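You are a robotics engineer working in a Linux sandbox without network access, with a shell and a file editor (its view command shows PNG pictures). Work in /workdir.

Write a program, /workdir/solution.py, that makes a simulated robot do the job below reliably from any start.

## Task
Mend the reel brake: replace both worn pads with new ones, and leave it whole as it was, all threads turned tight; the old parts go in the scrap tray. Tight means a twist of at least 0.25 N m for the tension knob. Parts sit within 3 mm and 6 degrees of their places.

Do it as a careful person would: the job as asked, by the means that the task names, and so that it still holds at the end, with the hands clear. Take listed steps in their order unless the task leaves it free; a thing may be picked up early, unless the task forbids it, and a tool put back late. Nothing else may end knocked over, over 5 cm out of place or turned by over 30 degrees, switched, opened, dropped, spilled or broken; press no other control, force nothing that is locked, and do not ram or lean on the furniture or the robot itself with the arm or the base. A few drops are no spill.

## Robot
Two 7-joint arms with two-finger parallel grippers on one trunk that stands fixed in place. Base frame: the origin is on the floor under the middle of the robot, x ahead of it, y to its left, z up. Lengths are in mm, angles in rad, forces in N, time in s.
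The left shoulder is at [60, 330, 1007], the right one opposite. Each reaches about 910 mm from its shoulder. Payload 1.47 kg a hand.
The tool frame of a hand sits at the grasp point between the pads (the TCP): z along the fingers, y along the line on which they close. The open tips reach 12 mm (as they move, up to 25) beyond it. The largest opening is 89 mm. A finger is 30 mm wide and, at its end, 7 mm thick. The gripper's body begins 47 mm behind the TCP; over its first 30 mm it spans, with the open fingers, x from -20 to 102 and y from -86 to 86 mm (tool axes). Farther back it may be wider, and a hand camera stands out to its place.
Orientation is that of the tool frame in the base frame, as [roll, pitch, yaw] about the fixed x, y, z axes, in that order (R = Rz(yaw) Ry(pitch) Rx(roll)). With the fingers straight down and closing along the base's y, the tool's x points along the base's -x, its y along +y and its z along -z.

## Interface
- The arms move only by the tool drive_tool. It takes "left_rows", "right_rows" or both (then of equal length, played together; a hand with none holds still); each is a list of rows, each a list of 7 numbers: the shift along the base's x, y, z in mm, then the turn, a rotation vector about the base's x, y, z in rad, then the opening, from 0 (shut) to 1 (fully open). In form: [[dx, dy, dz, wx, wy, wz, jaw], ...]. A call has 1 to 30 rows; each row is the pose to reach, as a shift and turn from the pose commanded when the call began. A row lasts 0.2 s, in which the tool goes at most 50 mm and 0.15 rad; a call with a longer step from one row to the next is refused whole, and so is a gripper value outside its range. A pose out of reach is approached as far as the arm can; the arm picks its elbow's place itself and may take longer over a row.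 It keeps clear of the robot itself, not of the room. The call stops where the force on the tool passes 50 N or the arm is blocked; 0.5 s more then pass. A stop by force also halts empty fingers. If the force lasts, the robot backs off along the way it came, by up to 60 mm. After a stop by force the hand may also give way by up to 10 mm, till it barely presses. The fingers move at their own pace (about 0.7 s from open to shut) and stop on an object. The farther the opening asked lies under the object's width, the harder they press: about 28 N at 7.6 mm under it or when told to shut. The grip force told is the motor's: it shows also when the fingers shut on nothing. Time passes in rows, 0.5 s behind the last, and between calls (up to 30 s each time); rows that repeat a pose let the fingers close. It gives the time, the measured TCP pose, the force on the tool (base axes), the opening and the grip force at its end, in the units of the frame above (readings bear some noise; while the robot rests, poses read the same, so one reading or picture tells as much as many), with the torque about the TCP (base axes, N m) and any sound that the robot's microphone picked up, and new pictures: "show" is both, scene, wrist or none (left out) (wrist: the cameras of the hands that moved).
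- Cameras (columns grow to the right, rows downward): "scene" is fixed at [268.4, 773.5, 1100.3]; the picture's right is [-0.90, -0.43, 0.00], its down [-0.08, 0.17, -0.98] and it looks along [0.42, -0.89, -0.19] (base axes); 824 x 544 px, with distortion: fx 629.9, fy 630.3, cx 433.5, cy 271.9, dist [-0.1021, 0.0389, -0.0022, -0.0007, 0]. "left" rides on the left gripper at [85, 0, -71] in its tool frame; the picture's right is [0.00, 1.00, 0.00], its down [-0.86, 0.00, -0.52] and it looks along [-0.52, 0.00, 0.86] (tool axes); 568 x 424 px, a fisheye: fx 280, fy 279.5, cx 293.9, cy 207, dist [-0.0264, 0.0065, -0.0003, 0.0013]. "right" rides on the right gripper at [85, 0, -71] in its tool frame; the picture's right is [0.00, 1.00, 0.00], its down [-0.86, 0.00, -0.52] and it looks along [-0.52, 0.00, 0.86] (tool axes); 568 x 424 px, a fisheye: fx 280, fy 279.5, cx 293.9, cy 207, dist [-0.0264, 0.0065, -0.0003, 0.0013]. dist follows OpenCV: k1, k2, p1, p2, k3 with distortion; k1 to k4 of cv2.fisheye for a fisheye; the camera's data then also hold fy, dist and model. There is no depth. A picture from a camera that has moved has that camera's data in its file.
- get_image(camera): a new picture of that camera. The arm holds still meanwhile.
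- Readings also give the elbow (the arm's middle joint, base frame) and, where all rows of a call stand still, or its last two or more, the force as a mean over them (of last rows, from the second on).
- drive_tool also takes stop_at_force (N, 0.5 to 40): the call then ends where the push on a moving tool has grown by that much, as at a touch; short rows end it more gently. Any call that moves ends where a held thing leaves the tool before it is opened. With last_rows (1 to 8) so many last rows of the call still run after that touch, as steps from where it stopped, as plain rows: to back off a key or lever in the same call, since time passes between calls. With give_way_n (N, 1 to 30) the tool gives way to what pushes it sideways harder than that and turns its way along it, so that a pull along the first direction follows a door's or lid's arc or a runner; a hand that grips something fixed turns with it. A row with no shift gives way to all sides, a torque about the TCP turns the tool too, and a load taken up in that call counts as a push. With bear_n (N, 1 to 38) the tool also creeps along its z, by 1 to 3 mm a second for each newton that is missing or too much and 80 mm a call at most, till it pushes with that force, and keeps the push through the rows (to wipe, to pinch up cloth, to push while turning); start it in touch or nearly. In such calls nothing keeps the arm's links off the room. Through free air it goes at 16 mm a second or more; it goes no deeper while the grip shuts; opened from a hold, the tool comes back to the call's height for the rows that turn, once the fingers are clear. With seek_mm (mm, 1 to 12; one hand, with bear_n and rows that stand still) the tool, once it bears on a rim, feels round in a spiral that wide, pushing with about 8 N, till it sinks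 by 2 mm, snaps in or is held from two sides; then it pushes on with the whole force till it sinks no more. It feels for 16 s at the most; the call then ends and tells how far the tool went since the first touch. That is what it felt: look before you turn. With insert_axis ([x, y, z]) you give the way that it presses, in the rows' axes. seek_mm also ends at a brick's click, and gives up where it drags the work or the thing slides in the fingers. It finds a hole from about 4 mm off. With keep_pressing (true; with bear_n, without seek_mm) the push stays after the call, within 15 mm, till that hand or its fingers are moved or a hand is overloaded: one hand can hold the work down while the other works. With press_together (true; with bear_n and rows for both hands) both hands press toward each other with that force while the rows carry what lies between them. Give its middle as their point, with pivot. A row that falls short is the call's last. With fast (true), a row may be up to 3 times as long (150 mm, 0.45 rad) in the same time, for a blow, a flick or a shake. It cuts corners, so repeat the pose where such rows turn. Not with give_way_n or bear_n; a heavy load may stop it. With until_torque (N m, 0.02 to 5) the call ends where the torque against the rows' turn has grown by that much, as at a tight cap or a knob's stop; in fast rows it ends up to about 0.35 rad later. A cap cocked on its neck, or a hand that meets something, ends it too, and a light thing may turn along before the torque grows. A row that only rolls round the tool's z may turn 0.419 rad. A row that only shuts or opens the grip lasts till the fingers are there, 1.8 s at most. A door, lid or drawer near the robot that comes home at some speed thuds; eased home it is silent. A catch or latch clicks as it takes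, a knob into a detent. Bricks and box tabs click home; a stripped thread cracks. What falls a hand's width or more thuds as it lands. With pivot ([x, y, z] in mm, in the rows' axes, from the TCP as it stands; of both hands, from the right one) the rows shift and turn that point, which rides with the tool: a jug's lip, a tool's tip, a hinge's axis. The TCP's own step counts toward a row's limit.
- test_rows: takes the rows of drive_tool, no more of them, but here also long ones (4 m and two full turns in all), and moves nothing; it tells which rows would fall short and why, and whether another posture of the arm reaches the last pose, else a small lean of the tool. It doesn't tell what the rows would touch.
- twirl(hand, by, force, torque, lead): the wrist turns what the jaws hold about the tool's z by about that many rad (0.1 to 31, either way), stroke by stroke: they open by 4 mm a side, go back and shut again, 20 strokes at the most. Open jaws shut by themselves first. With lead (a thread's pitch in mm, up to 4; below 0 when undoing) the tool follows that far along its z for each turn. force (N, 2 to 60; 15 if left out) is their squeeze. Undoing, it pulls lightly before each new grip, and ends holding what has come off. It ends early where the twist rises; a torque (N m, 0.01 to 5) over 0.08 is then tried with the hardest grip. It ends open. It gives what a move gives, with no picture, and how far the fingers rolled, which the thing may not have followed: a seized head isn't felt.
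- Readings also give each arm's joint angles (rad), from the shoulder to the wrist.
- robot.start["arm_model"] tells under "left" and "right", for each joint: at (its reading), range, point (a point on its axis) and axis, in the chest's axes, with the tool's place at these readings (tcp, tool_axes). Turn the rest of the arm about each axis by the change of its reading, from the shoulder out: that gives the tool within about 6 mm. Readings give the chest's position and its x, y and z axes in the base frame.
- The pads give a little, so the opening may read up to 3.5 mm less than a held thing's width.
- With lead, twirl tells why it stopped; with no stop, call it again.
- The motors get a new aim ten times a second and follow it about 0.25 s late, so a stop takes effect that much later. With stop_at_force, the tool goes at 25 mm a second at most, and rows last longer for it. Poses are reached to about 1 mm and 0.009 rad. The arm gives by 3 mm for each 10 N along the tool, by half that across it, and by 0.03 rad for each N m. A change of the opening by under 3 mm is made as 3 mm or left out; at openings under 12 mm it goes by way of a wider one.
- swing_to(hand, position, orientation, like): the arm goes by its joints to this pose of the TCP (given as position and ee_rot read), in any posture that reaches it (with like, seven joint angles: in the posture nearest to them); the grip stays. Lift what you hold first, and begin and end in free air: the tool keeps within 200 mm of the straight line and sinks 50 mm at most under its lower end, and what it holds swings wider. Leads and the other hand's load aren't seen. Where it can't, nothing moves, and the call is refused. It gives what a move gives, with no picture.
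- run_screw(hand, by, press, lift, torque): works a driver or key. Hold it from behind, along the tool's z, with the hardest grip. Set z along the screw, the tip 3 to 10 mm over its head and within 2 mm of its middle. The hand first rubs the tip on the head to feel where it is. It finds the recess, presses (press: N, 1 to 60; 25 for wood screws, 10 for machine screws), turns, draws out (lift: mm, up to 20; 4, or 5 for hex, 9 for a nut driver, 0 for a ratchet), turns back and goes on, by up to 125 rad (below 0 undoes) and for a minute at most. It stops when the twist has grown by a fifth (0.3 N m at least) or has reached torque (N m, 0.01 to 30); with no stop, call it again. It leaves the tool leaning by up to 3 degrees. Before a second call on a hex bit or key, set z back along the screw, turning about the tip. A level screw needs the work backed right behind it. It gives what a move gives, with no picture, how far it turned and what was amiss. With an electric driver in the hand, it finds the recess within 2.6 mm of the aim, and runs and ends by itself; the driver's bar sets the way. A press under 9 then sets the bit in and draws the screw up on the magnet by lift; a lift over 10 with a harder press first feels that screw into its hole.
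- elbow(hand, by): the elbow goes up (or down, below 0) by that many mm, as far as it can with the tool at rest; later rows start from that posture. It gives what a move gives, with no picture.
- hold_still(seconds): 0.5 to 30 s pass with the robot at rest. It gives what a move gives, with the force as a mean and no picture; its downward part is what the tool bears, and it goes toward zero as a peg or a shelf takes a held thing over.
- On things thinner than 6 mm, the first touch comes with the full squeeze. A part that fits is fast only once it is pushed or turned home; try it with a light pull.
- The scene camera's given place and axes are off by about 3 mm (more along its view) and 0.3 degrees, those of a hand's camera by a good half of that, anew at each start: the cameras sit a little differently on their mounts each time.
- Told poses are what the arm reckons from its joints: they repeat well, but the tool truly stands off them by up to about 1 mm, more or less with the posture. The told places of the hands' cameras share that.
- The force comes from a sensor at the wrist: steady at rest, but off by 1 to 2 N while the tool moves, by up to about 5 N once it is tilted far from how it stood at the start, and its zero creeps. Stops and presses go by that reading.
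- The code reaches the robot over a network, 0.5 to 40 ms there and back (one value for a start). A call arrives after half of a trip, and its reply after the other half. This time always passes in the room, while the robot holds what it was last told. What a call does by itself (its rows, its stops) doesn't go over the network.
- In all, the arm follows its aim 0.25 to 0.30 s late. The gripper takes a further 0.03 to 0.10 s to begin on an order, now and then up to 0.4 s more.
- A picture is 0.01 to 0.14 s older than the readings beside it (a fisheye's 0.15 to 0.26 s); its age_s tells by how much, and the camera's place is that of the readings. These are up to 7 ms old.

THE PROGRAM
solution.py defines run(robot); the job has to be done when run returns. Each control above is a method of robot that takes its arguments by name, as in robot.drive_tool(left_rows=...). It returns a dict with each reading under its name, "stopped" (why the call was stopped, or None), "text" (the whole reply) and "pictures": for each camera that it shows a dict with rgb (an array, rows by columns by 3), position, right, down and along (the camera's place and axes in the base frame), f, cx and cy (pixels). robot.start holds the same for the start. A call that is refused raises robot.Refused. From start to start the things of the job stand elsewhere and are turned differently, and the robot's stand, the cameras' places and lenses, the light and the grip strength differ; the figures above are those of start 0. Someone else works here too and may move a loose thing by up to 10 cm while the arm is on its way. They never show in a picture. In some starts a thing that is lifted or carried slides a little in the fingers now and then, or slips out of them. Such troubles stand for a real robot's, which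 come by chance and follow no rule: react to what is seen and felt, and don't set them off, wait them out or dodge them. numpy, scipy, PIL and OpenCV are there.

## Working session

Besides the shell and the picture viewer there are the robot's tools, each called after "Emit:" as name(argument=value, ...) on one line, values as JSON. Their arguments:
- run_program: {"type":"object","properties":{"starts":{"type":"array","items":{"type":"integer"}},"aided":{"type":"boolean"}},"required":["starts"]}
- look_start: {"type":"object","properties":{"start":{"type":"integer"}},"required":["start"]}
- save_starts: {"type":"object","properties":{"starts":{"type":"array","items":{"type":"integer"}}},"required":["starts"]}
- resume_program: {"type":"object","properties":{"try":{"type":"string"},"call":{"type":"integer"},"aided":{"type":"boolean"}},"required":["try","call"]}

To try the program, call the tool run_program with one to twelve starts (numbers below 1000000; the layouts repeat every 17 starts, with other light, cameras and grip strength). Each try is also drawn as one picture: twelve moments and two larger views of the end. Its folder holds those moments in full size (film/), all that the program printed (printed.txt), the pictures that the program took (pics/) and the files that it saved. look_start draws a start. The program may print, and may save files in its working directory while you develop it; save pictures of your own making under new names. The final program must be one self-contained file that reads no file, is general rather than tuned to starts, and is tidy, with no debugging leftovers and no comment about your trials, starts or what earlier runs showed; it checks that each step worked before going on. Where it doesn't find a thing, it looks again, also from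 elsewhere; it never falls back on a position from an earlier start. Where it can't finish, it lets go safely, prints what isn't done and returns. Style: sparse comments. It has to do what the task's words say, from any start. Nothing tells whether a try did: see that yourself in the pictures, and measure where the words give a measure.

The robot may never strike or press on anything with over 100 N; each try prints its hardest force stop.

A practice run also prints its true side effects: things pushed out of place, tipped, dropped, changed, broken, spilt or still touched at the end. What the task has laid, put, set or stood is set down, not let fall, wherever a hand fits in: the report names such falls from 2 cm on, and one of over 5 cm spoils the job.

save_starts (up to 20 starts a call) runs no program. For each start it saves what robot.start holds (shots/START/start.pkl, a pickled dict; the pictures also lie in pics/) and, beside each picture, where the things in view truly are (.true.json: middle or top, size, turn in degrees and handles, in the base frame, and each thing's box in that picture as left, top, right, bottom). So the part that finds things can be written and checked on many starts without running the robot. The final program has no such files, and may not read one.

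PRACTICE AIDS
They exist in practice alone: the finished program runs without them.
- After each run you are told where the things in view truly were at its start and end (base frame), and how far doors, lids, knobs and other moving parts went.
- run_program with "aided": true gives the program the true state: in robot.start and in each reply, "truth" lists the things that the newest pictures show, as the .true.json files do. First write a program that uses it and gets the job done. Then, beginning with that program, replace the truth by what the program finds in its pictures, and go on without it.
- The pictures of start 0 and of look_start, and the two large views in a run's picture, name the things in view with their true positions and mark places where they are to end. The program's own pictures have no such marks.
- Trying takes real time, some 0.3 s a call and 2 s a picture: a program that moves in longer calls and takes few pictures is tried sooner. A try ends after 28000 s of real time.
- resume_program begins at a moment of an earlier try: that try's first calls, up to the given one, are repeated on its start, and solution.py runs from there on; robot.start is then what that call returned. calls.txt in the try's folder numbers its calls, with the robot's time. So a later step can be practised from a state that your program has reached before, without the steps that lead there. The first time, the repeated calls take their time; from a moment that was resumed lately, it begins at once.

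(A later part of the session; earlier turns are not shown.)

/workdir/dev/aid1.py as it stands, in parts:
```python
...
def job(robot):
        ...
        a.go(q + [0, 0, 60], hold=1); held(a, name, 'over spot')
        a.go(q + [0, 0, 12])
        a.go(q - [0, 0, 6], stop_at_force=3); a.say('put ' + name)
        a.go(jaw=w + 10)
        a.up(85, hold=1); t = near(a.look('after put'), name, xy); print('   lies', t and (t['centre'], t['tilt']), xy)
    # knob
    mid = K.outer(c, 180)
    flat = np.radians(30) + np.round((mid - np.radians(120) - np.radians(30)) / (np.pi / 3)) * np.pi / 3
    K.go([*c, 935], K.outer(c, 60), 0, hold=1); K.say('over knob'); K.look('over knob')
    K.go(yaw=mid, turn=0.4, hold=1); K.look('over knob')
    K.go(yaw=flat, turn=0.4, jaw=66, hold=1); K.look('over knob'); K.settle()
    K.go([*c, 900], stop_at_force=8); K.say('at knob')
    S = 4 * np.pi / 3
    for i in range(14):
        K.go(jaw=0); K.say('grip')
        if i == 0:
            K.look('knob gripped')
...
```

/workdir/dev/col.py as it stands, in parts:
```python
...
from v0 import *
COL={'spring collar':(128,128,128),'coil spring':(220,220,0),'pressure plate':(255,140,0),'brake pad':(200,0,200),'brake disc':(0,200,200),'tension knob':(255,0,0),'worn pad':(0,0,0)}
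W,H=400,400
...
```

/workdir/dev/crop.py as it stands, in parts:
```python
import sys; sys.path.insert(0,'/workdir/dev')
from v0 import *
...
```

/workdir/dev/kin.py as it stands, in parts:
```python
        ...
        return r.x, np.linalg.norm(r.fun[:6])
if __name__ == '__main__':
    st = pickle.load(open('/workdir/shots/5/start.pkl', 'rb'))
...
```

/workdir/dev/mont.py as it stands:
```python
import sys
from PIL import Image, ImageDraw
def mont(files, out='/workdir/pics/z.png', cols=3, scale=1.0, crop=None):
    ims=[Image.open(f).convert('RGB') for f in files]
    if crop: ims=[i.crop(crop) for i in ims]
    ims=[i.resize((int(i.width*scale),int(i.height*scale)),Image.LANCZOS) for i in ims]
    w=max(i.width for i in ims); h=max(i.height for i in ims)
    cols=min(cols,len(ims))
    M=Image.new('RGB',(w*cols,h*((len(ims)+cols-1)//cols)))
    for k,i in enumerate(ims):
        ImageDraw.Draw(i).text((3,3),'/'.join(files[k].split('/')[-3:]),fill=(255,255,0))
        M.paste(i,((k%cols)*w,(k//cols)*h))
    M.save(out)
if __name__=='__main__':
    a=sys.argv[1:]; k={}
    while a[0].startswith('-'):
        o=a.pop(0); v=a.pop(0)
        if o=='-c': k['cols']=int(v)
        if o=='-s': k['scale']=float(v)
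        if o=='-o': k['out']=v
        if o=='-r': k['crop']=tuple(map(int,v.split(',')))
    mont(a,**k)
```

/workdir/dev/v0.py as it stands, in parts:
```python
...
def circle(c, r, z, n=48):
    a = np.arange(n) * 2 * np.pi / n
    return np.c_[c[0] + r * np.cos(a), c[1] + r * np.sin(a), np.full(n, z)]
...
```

View /workdir/pics/z.png

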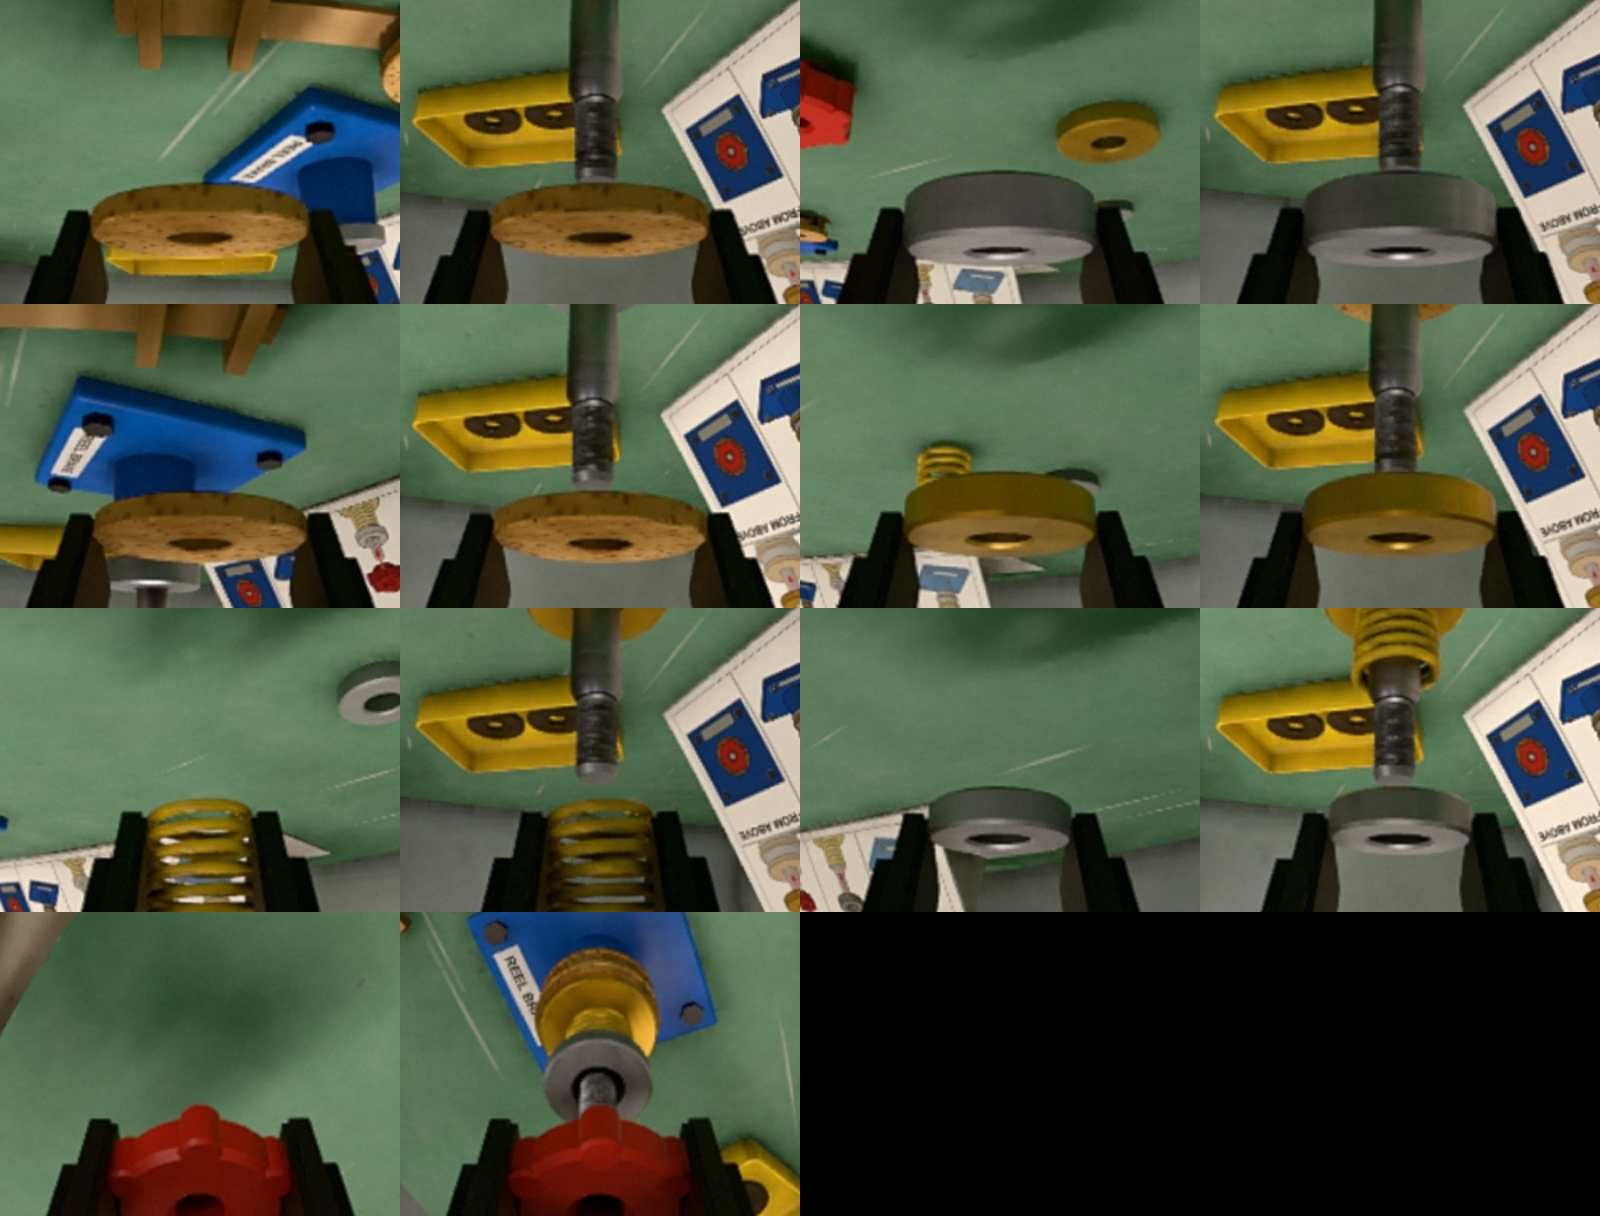

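```bash
cd /workdir && cat > dev/v1.py <<'E'
import numpy as np, cv2, pickle, glob
from scipy.spatial.transform import Rotation as Rot
from scipy.optimize import least_squares
np.set_printoptions(precision=2, suppress=True, linewidth=170)
UP = np.array([0., 0, 1])
BENCH = 740.
def unit(v):
    return v / (np.linalg.norm(v, axis=-1, keepdims=True) + 1e-12)
def heading(a):
    a = np.asarray(a, float)
    return np.stack([np.cos(a), np.sin(a), 0 * a], -1)
def tip(opening):
    return np.sqrt(54.7 ** 2 - (opening / 2 - 9.4) ** 2) - 30

class View:
    def __init__(s, pic, p, R, opening, fix=np.zeros(6)):
        s.pic, s.p, s.R, s.opening = pic, p, R, opening
        s.mount(fix)
        rgb = s.rgb = np.asarray(pic['rgb'])
        r, g, b = cv2.split(cv2.GaussianBlur(rgb.astype(np.float32), (0, 0), 0.7))
        s.opp = cv2.merge([(r + g + b) / 3, 1.5 * (r - g), b - g])
    def mount(s, fix):
        axes = np.array([s.pic[k] for k in ('right', 'down', 'along')], float)
        s.eye = np.array(s.pic['position']) + fix[:3] @ axes
        s.axes = Rot.from_rotvec(fix[3:] / 1000).as_matrix() @ axes
    def project(s, points):
        pic, c = s.pic, (np.asarray(points, float) - s.eye) @ s.axes.T
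        r = np.hypot(c[..., 0], c[..., 1]) + 1e-9
        angle = np.arctan2(r, c[..., 2])
        k = angle * np.polyval([*pic['dist'][::-1], 1], angle ** 2) / r
        return np.stack([pic['f'] * k * c[..., 0] + pic['cx'], pic['fy'] * k * c[..., 1] + pic['cy']], -1)
    def sample(s, image, uv):
        uv = uv.astype(np.float32)
        return cv2.remap(image, uv[..., 0], uv[..., 1], cv2.INTER_LINEAR)
    def edges(s, points, tangents, reach):
        uv = s.project(points)
        n = unit((s.project(points + 0.1 * tangents) - uv)[:, ::-1] * [1, -1])
        t = np.arange(-reach - 1, reach + 1.1, 0.5)
        profile = s.sample(s.opp, uv[:, None] + t[:, None] * n[:, None])
        g = np.linalg.norm(profile[:, 2:] - profile[:, :-2], axis=-1)
        k = np.argmax((g * np.exp(-0.5 * (t[1:-1] / reach) ** 2))[:, 1:-1], 1) + 1
        a, b, c = (g[np.arange(len(k)), k + d] for d in (-1, 0, 1))
        shift = t[k + 1] + 0.25 * np.clip((a - c) / np.minimum(a - 2 * b + c, -1e-3), -2, 2)
        ok = (b >= np.maximum(a, c) * 0.98) & (b > 4) & (uv.min(1) > reach + 2) & (uv[:, 0] < 560)
        return uv + shift[:, None] * n, n, ok * np.minimum(1, b / 12)

def logs(pat='01*'):
    return {f.split('/')[-2]: pickle.load(open(f, 'rb')) for f in sorted(glob.glob(f'/workdir/runs/{pat}/log.pkl'))}
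def mk(e, fix=np.zeros(6)):
    return View(e['pic'], e['p'], Rot.from_matrix(e['R']), e['opening'], fix)

def plate_outline(eye, half=60., top=12.):
    P, T = [], []
    for a in np.arange(4) * np.pi / 2:
        out, along = heading(a), heading(a + np.pi / 2)
        for u in np.linspace(-50, 50, 21):
            P.append(half * out + u * along + UP * (0 if eye @ out > half else top)); T.append(along)
    P, T = np.array(P), np.array(T)
    d = (eye - P)
    hidden = np.zeros(len(P), bool)
    for z in np.arange(15, 160, 6):
        hidden |= np.linalg.norm((P + d * ((z - P[:, 2]) / d[:, 2])[:, None])[:, :2], axis=1) < 32
    return P[~hidden], T[~hidden]
E
cat > dev/cal1.py <<'E'
import sys; sys.path.insert(0,'/workdir/dev')
from v1 import *
def calib(views, c, free=False, show=None):
    x = np.r_[np.zeros(6), c, BENCH, 0, 60, 12]; x0 = x.copy()
    sig = np.r_[1.5,1.5,1.5,2.5,2.5,2.5,20,20,3 if free else .01,.05, 2 if free else .001, 2 if free else .001]
    for reach in (8, 4, 2, 2):
        data = []
        Rz = Rot.from_rotvec(UP * x[9])
        for v in views:
            v.mount(x[:6])
            P, T = plate_outline(Rz.inv().apply(v.eye - x[6:9]))
            W = Rz.apply(P*[x[10]/60,x[10]/60,x[11]/12]) + x[6:9]
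            uv, n, w = v.edges(W, Rz.apply(T), reach)
            w = w * (uv[:, 1] < 225)
            data.append((v, P, uv, n, w))
        def res(x):
            out = [(x - x0) / sig * 2]
            for v, P, uv, n, w in data:
                v.mount(x[:6])
                out.append(w * ((v.project(Rot.from_rotvec(UP * x[9]).apply(P*[x[10]/60,x[10]/60,x[11]/12]) + x[6:9]) - uv) * n).sum(1))
            return np.concatenate(out)
        x = least_squares(res, x, loss='soft_l1', f_scale=0.5).x
    r = res(x)[12:]; r = r[r != 0]
    return x, np.median(abs(r)), len(r), data
if __name__ == '__main__':
  for name, L in logs().items():
    c = np.array([t for e in L[:4] for t in e['truth'] if t['name'] == 'tension knob'][0]['centre'][:2])
    for side in ('left', 'right'):
        views = [mk(e) for e in L if e['side'] == side and e['tag'] in ('calib', 'over knob')]
        for free in (False, True):
            x, m, n, data = calib(views, c + [2, -2], free)
            print(name, side, len(views), x[:6], x[6:9] - [*c, BENCH], x[9:]*[1000,1,1], round(m, 2), n)
E
python3 dev/cal1.py
```

```text
010_start5 left 6 [  0.43   3.02  -7.33   0.21 -12.18   8.11] [-1.13  0.59 -0.  ] [12.63 60.   12.  ] 0.23 264
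010_start5 left 6 [  0.6    0.84  -1.47   0.44 -11.17   5.85] [-0.89  0.17  0.55] [10.58 58.63 10.96] 0.19 292
010_start5 right 3 [ -0.26   8.28 -10.43   0.12   0.33  -0.08] [ 4.58  0.53 -0.  ] [-2.43 60.   12.  ] 0.13 104
010_start5 right 3 [ 0.24  0.19 -0.06 -0.05 -0.38  1.  ] [ 3.54  2.31 -6.79] [-1.03 57.96 14.36] 0.23 107
011_start0 left 6 [-0.02  0.8  -2.85 -0.27 -0.5   0.46] [-1.19 -0.46 -0.  ] [ 2.56 60.   12.  ] 0.21 264
011_start0 left 6 [-0.07 -0.4  -0.28 -0.3  -0.3   0.04] [-1.27 -0.53 -0.11] [ 2.59 59.58 10.47] 0.2 293
011_start0 right 3 [ -0.42   8.86 -11.    -0.05   0.29   0.24] [ 3.42  0.43 -0.  ] [ 1.08 60.   12.  ] 0.18 105
011_start0 right 3 [-0.03  0.17 -0.13 -0.13  0.02  0.58] [ 2.7   2.27 -8.68] [-4.33 57.24 17.38] 0.31 119
011_start10 left 6 [-0.1   2.88 -2.66  0.22  0.06 -0.17] [ 0.69  0.29 -0.  ] [ 0.88 60.   12.  ] 0.19 263
011_start10 left 6 [-0.16  2.19  0.03  0.3  -0.06 -0.14] [0.76 0.55 9.99] [ 1.01 59.74  0.27] 0.14 298
011_start10 right 3 [  0.08   8.97 -15.52  -0.07  -0.18   0.37] [ 4.14 -1.32 -0.  ] [-4.75 60.   12.  ] 0.18 114
011_start10 right 3 [-1.62  0.05 -3.4  -0.24  0.31  0.72] [ 5.55 -0.21 -7.6 ] [-4.22 56.66 18.32] 0.21 122
011_start13 left 3 [  0.92  11.4  -11.18  -0.02  -0.12 -10.42] [ 6.05 -0.77 -0.  ] [-6.46 60.   12.  ] 0.19 85
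011_start13 left 3 [-0.08  0.05 -1.08 -0.12  0.03 -0.16] [  3.1   -1.42 -11.89] [-1.74 56.91 19.21] 0.17 105
011_start13 right 6 [ 1.72  2.03 -3.9  -0.56 -0.52  1.64] [ 0.01  0.21 -0.  ] [-1.76 60.   12.  ] 0.32 249
011_start13 right 6 [ 1.5   0.59 -1.35 -0.07 -0.07 -0.31] [ 0.32  0.4  -0.73] [-2.41 59.53 11.81] 0.3 247
011_start2 left 6 [-0.    3.43 -3.38  0.41 -1.27  5.8 ] [-0.59  0.02 -0.  ] [ 3.56 60.   12.  ] 0.3 234
011_start2 left 6 [ 0.29  0.2  -0.12  0.19 -0.62  0.55] [ 0.39 -0.27 -1.69] [-1.77 59.82  9.72] 0.14 265
011_start2 right 3 [ 0.78  4.04 -6.13  0.4  -0.69  0.2 ] [ 0.41  2.84 -0.  ] [ 1.64 60.   12.  ] 0.18 122
011_start2 right 3 [-0.09  0.03 -0.29 -0.04 -0.09  0.41] [ 1.29  1.77 -0.59] [ 1.44 58.29 12.42] 0.13 119
011_start4 left 6 [ 0.02  0.29 -5.75 -0.11 -5.38  7.15] [-0.24  0.18 -0.  ] [10.62 60.   12.  ] 0.28 261
011_start4 left 6 [ 0.18 -1.27 -0.95 -0.4  -4.37  5.67] [-0.16 -0.27  0.18] [ 8.19 58.8  11.73] 0.22 286
011_start4 right 3 [ -0.01   7.08 -12.89  -0.1   -0.09   0.05] [ 3.21 -0.84 -0.  ] [ 1.89 60.   12.  ] 0.16 102
011_start4 right 3 [ 0.22  0.1  -0.28 -0.12 -0.29  0.37] [ 2.58  0.97 -6.15] [-3.31 55.96 20.  ] 0.21 125
011_start8 left 6 [ -0.1    7.67 -13.36   0.14  -0.47  14.93] [-0.56 -1.6  -0.  ] [ 8.78 60.   12.  ] 0.3 215
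011_start8 left 6 [-0.31  3.74  0.06  0.47 -0.4   3.9 ] [ 0.33 -1.41 -3.85] [ 3.66 56.51 18.79] 0.32 237
011_start8 right 3 [  0.14   7.11 -10.01  -0.14  -0.04  -0.13] [ 1.13  2.64 -0.  ] [-2.65 60.   12.  ] 0.15 94
011_start8 right 3 [ 0.92  0.2  -0.06 -0.08 -0.38  0.39] [ 0.17  4.36 -7.05] [-3.85 57.16 17.88] 0.23 113
```

```bash
cd /workdir && cat > dev/t1.py <<'E'
import sys; sys.path.insert(0,'/workdir/dev')
from v1 import *
L=logs(sys.argv[1])[sys.argv[1]]
c = np.array([t for e in L[:4] for t in e['truth'] if t['name'] == 'tension knob'][0]['centre'][:2])
ims=[]
for e in L:
    if e['side']=='left' and e['tag'] in('calib','over knob'):
        v=mk(e); o=np.r_[c,BENCH]
        m=v.project(o+[0,0,12]); x0=int(np.clip(m[0]-110,0,340)); y0=int(np.clip(m[1]-90,0,200))
        im=cv2.resize(v.rgb[y0:y0+190,x0:x0+220],None,fx=2.4,fy=2.4,interpolation=cv2.INTER_CUBIC)
        P,T=plate_outline(v.eye-o)
        for u in v.project(P+o): cv2.circle(im,tuple(((u-[x0,y0]+.5)*2.4-.5).round().astype(int)),1,(255,255,0),-1)
        ims.append(im)
M=np.vstack([np.hstack(ims[i:i+3]) for i in (0,3)])
cv2.imwrite('/workdir/pics/z.png',M[...,::-1])
E
python3 dev/t1.py 011_start0
```

```text
(no output)
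```

View /workdir/pics/z.png

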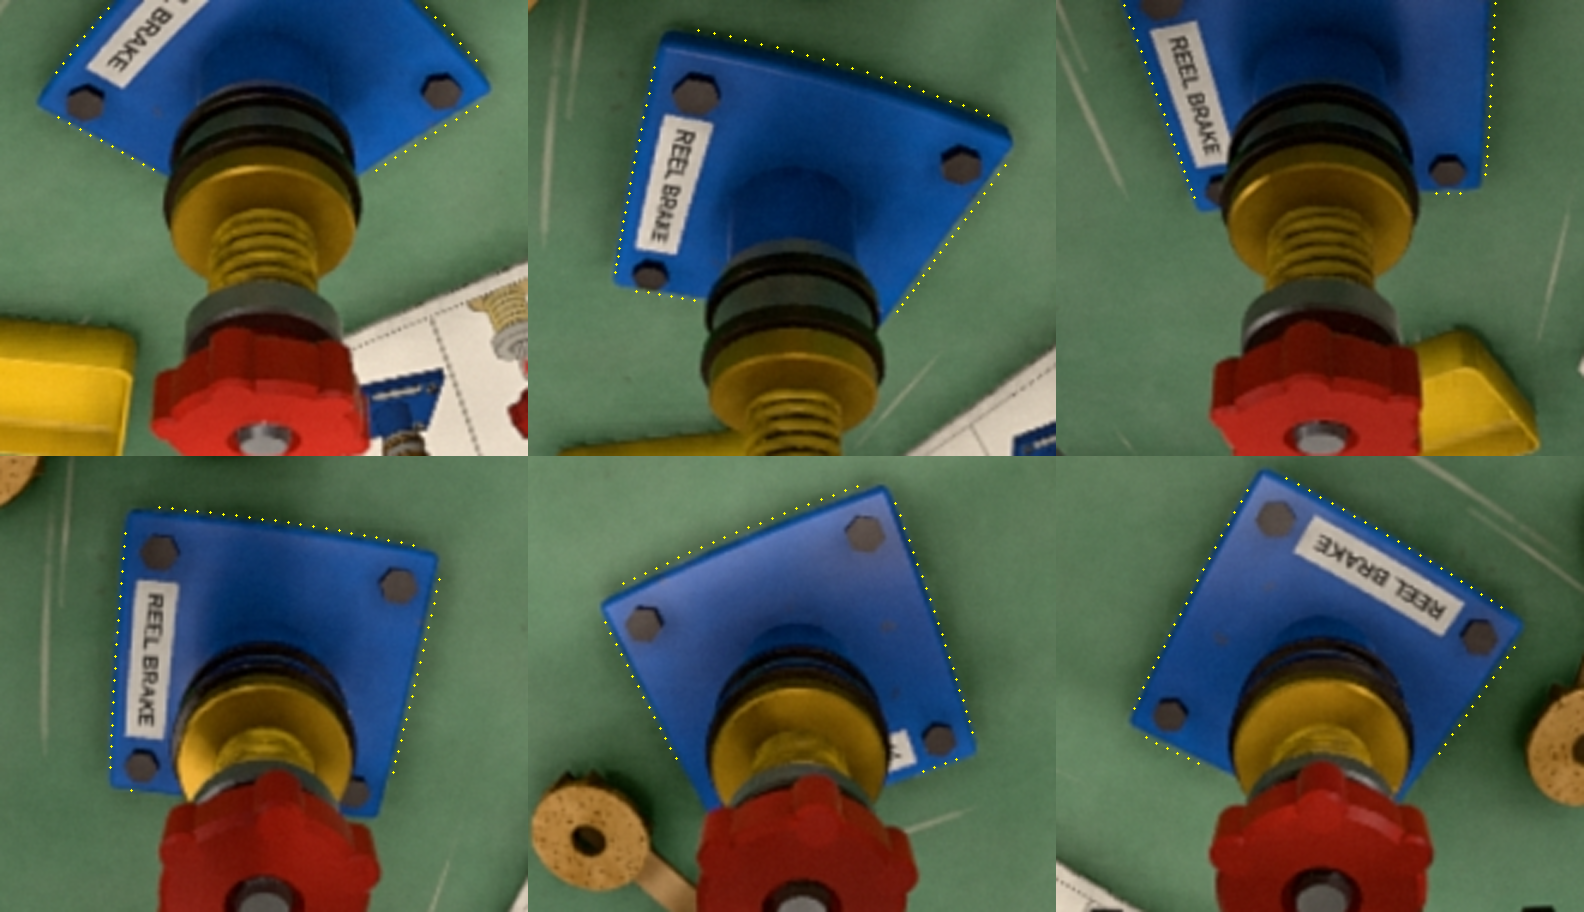

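```bash
cd /workdir && cat > dev/cal2.py <<'E'
import sys; sys.path.insert(0,'/workdir/dev')
from v1 import *
def outline(eye, half, rho, rt, zt, top):
    a = np.repeat(np.arange(4) * np.pi / 2, 17)
    out, T = heading(a), heading(a + np.pi / 2)
    P = (half - rho) * out + np.tile(np.linspace(-50, 50, 17), 4)[:, None] * T
    P[:, 2] = np.where(out @ eye > 60, rho, top - rho)
    N = unit(np.cross(T, P - eye))
    P += rho * N * np.sign(((P - [0, 0, 6]) * N).sum(1))[:, None] * np.where((out @ eye > 60), 1, 1)[:, None]
    d = eye - P
    seen = np.ones(len(P), bool)
    for z in np.arange(15, 160, 6):
        seen &= np.linalg.norm((P + d * ((z - P[:, 2]) / d[:, 2])[:, None])[:, :2], axis=1) > 32
    a = np.arange(24) * np.pi / 12
    return np.r_[P, rt * heading(a) + UP * zt], np.r_[T, heading(a + np.pi / 2)], np.r_[seen, np.ones(24, bool)]
def solve(res, x, sig, x0):
    for it in range(3):
        r = res(x); J = np.array([(res(x + d) - r) / 1e-2 for d in np.eye(len(x)) * 1e-2]).T
        w = 1 / (1 + (r / 0.5) ** 2) / 1.0 ** 2
        x = x - np.linalg.solve((J.T * w) @ J + np.diag(sig ** -2.), (J.T * w) @ r + (x - x0) / sig ** 2)
    return x
def calib(views, c, dims, dsig, zsig):
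    n = len(views)
    x = np.r_[np.zeros(6), c, BENCH, 0, dims, np.zeros(3 * n)]; x0 = x.copy()
    sig = np.r_[1.5,1.5,1.5,2.,2.,2.,20,20,zsig,50, dsig, np.full(3*n, .3)]
    def world(x, i, v):
        v.mount(x[:6]); Rz = Rot.from_rotvec(UP * x[9] / 1000); o = x[6:9] + x[15+3*i:18+3*i]
        P, T, ok = outline(Rz.inv().apply(v.eye - o), *x[10:15])
        return Rz.apply(P) + o, Rz.apply(T), ok
    for k, reach in enumerate((8, 4, 2, 2)):
        data = []
        for i, v in enumerate(views):
            P, T, ok = world(x, i, v)
            uv, nn, w = v.edges(P, T, reach)
            w = w * ok * ((uv[:, 1] < 225) | (abs(uv[:,0]-294)<60))
            if k < 2: w[-24:] = 0
            data.append((uv, nn, w))
        def res(x):
            return np.concatenate([w * ((v.project(world(x, i, v)[0]) - uv) * nn).sum(1) for i, (v, (uv, nn, w)) in enumerate(zip(views, data))]) * min(1, 2 / reach)
        x = solve(res, x, sig, x0)
    r = res(x); r = r[r != 0]
    return x, np.median(abs(r)), len(r)
if __name__ == '__main__':
  D = []
  dims = np.array([60, 2, 4.3, 157, 12])
  for name, L in logs().items():
    c = np.array([t for e in L[:4] for t in e['truth'] if t['name'] == 'tension knob'][0]['centre'][:2])
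    for side in ('left', 'right'):
        views = [mk(e) for e in L if e['side'] == side and e['tag'] in ('calib', 'over knob')]
        if len(views) < 6: continue
        x, m, n = calib(views, c + [1, -1], dims, [.5,2,2,3,.5], .3)
        print(name, side, len(views), x[:6], x[6:9] - [*c, BENCH], x[9:15], round(m, 2), n, abs(x[15:]).max().round(2)); D.append(x[10:15])
  print(np.mean(D, 0))
E
python3 dev/cal2.py
```

```text
010_start5 left 6 [ 2.1   0.59 -2.02  0.32 -2.77 -0.34] [-0.41  0.55 -0.09] [  1.73  59.31   2.88   4.92 157.08  11.86] 0.17 365 0.45
011_start0 left 6 [-0.4  -0.51 -0.07  0.29 -0.95 -1.77] [-1.08 -0.43 -0.08] [  1.43  59.7    2.21   4.81 158.14  11.81] 0.2 315 0.36
011_start10 left 6 [-0.69  1.58  0.15  0.64 -1.85 -0.43] [ 0.67  0.37 -0.06] [  1.29  59.8    2.94   5.06 157.65  11.85] 0.13 341 0.22
011_start13 right 6 [ 1.12  0.72 -1.43  0.08 -1.07 -0.9 ] [ 0.04  0.21 -0.06] [ -1.8   59.61   0.89   4.8  158.04  11.96] 0.24 279 0.52
011_start2 left 6 [ 0.2   0.48  0.98  0.97 -0.64  0.77] [ 0.25 -0.24 -0.2 ] [ -0.17  59.41   2.01   4.82 157.7   11.7 ] 0.19 326 0.52
011_start4 left 6 [ 0.52 -1.05 -2.   -1.07 -1.38  1.41] [-0.02  0.16 -0.05] [  3.52  59.51   2.24   5.02 157.7   11.93] 0.14 347 0.55
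011_start8 left 6 [ 0.22  0.58  1.19  0.29 -0.42  1.39] [-1.73  0.32 -0.03] [ -0.35  59.97   2.37   4.15 156.92  11.9 ] 0.15 255 0.4
[ 59.62   2.22   4.8  157.6   11.86]
```

```bash
cd /workdir && sed -n 1,16p runs/011_start8/calls.txt | cut -c1-420; ls runs/011_start8/film; python3 dev/mont.py -c 2 -s 0.9 $(ls runs/011_start8/film/* | sed -n '1p;2p;6p;7p')
```

```text
1 3.2 s drive_tool
2 4.1 s drive_tool
3 4.1 s get_image
4 4.9 s drive_tool
5 6.6 s drive_tool
6 6.6 s get_image
7 9.8 s drive_tool
8 12.3 s drive_tool
9 12.3 s get_image
10 13.9 s drive_tool
11 14.9 s drive_tool
12 15.0 s get_image
13 17.5 s drive_tool
14 17.5 s get_image
15 19.1 s drive_tool
16 19.1 s get_image
00_0s.png
01_18s.png
02_41s.png
03_61s.png
04_79s.png
05_103s.png
06_124s.png
07_159s.png
08_187s.png
09_222s.png
10_290s.png
11_322s.png
```

View /workdir/pics/z.png

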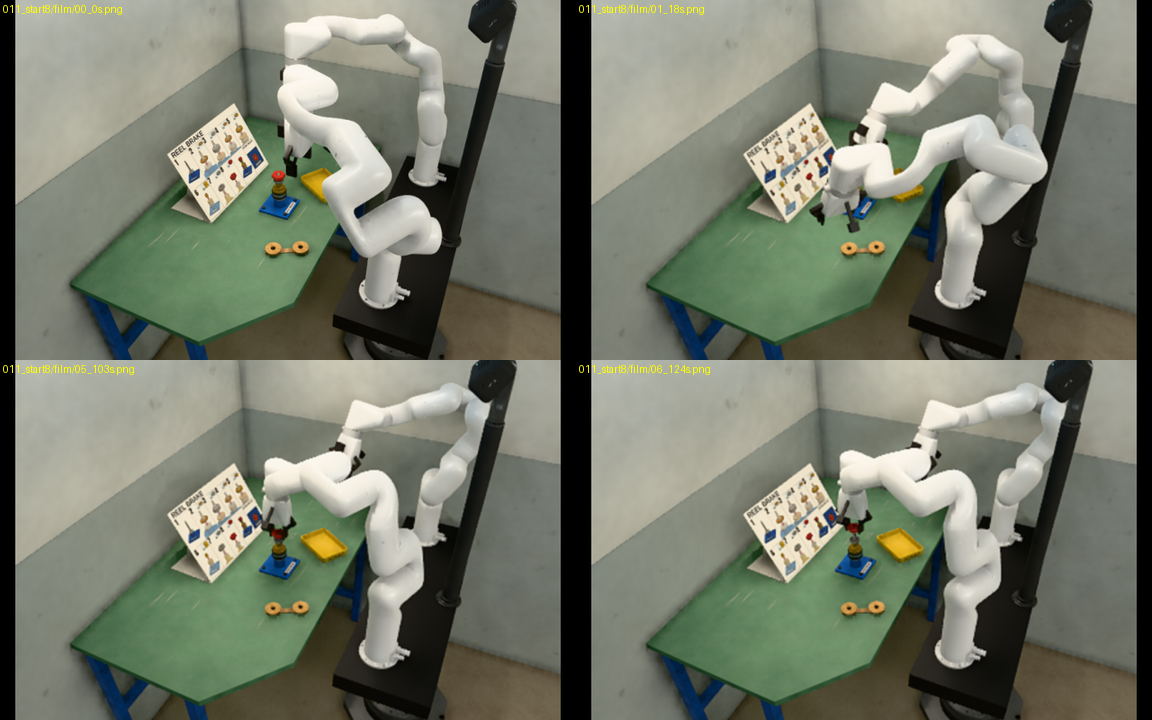

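```bash
cd /workdir && cat > dev/t2.py <<'E'
import sys; sys.path.insert(0,'/workdir/dev')
from v1 import *
L=logs('011_start10')['011_start10']
fix=np.array([-0.69,1.58,0.15,0.64,-1.85,-0.43]); c=np.array([630.67,30.37])
ims=[]
g=np.arange(-32,32,.16)
X,Y=np.meshgrid(g,g)
for i in (10,11,12):
    v=mk(L[i],fix)
    im=v.sample(v.rgb,v.project(np.dstack([X+c[0],Y+c[1],X*0+897])))
    for r in (22,25,6): cv2.circle(im,(200,200),int(r/.16),(255,255,0),1)
    ims.append(im)
e=L[8]; v=mk(e,fix)
d=unit(np.r_[c-v.eye[:2],0]); s=np.cross(UP,d)
im=v.sample(v.rgb,v.project(np.r_[c,886]+X[...,None]*s-Y[...,None]*UP))
for z in (875,883,897): cv2.line(im,(0,int(200-(z-886)/.16)),(400,int(200-(z-886)/.16)),(255,255,0),1)
for r in (-25,-22,-12,12,22,25): cv2.line(im,(int(200+r/.16),0),(int(200+r/.16),400),(0,255,255),1)
ims.append(im)
row2=[]
for e in L:
    if e['tag'] in('knob lifted','knob free') or (e['tag'] in('over stack','after put') and len(row2)<4):
        row2.append(cv2.resize(e['pic']['rgb'][120:320,194:394],(400,400),interpolation=cv2.INTER_CUBIC))
cv2.imwrite('/workdir/pics/z.png',np.vstack([np.hstack(ims),np.hstack(row2[:4])])[...,::-1])
E
python3 dev/t2.py; grep -B3 -A4 CAUGHT runs/011_start13/printed.txt | cut -c1-200
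```

```text
   held over spindle brake disc (array([11.55, -0.07, 20.18]), [681.0, -18.0, 913.0], 2) 48.5
seated brake disc      l t 310.7 p [679.6 -18.4 902. ] e [ 1.17  0.56 -0.19] f [-0.1  0.5 -1.5] m [ 0.04 -0.03 -0.01] o 48.5 q [0.08 0.71 0.42 1.45 0.4  0.71 1.86] stopped in row 2 (left hand): the fo
   held seated brake disc (array([11.47, -0.07, 20.11]), [680.0, -21.0, 879.0], 1) 48.5
!!! CAUGHT
seated brake disc      l t 316.0 p [679.2 -17.9 834.1] e [0.77 0.06 0.11] f [ 0.3 -0.1 -0.9] m [ 0.07  0.02 -0.02] o 48.5 q [0.09 0.82 0.42 1.48 0.43 0.59 1.78] stopped in row 2 (left hand): the force
   held seated brake disc (array([11.86,  0.46, 19.94]), [680.0, -20.0, 811.0], 0) 48.5
   sits ([680.0, -20.0, 811.0], 0)
   settle [0.63 0.17 0.64] [-7.92  3.21 -2.3 ]
```

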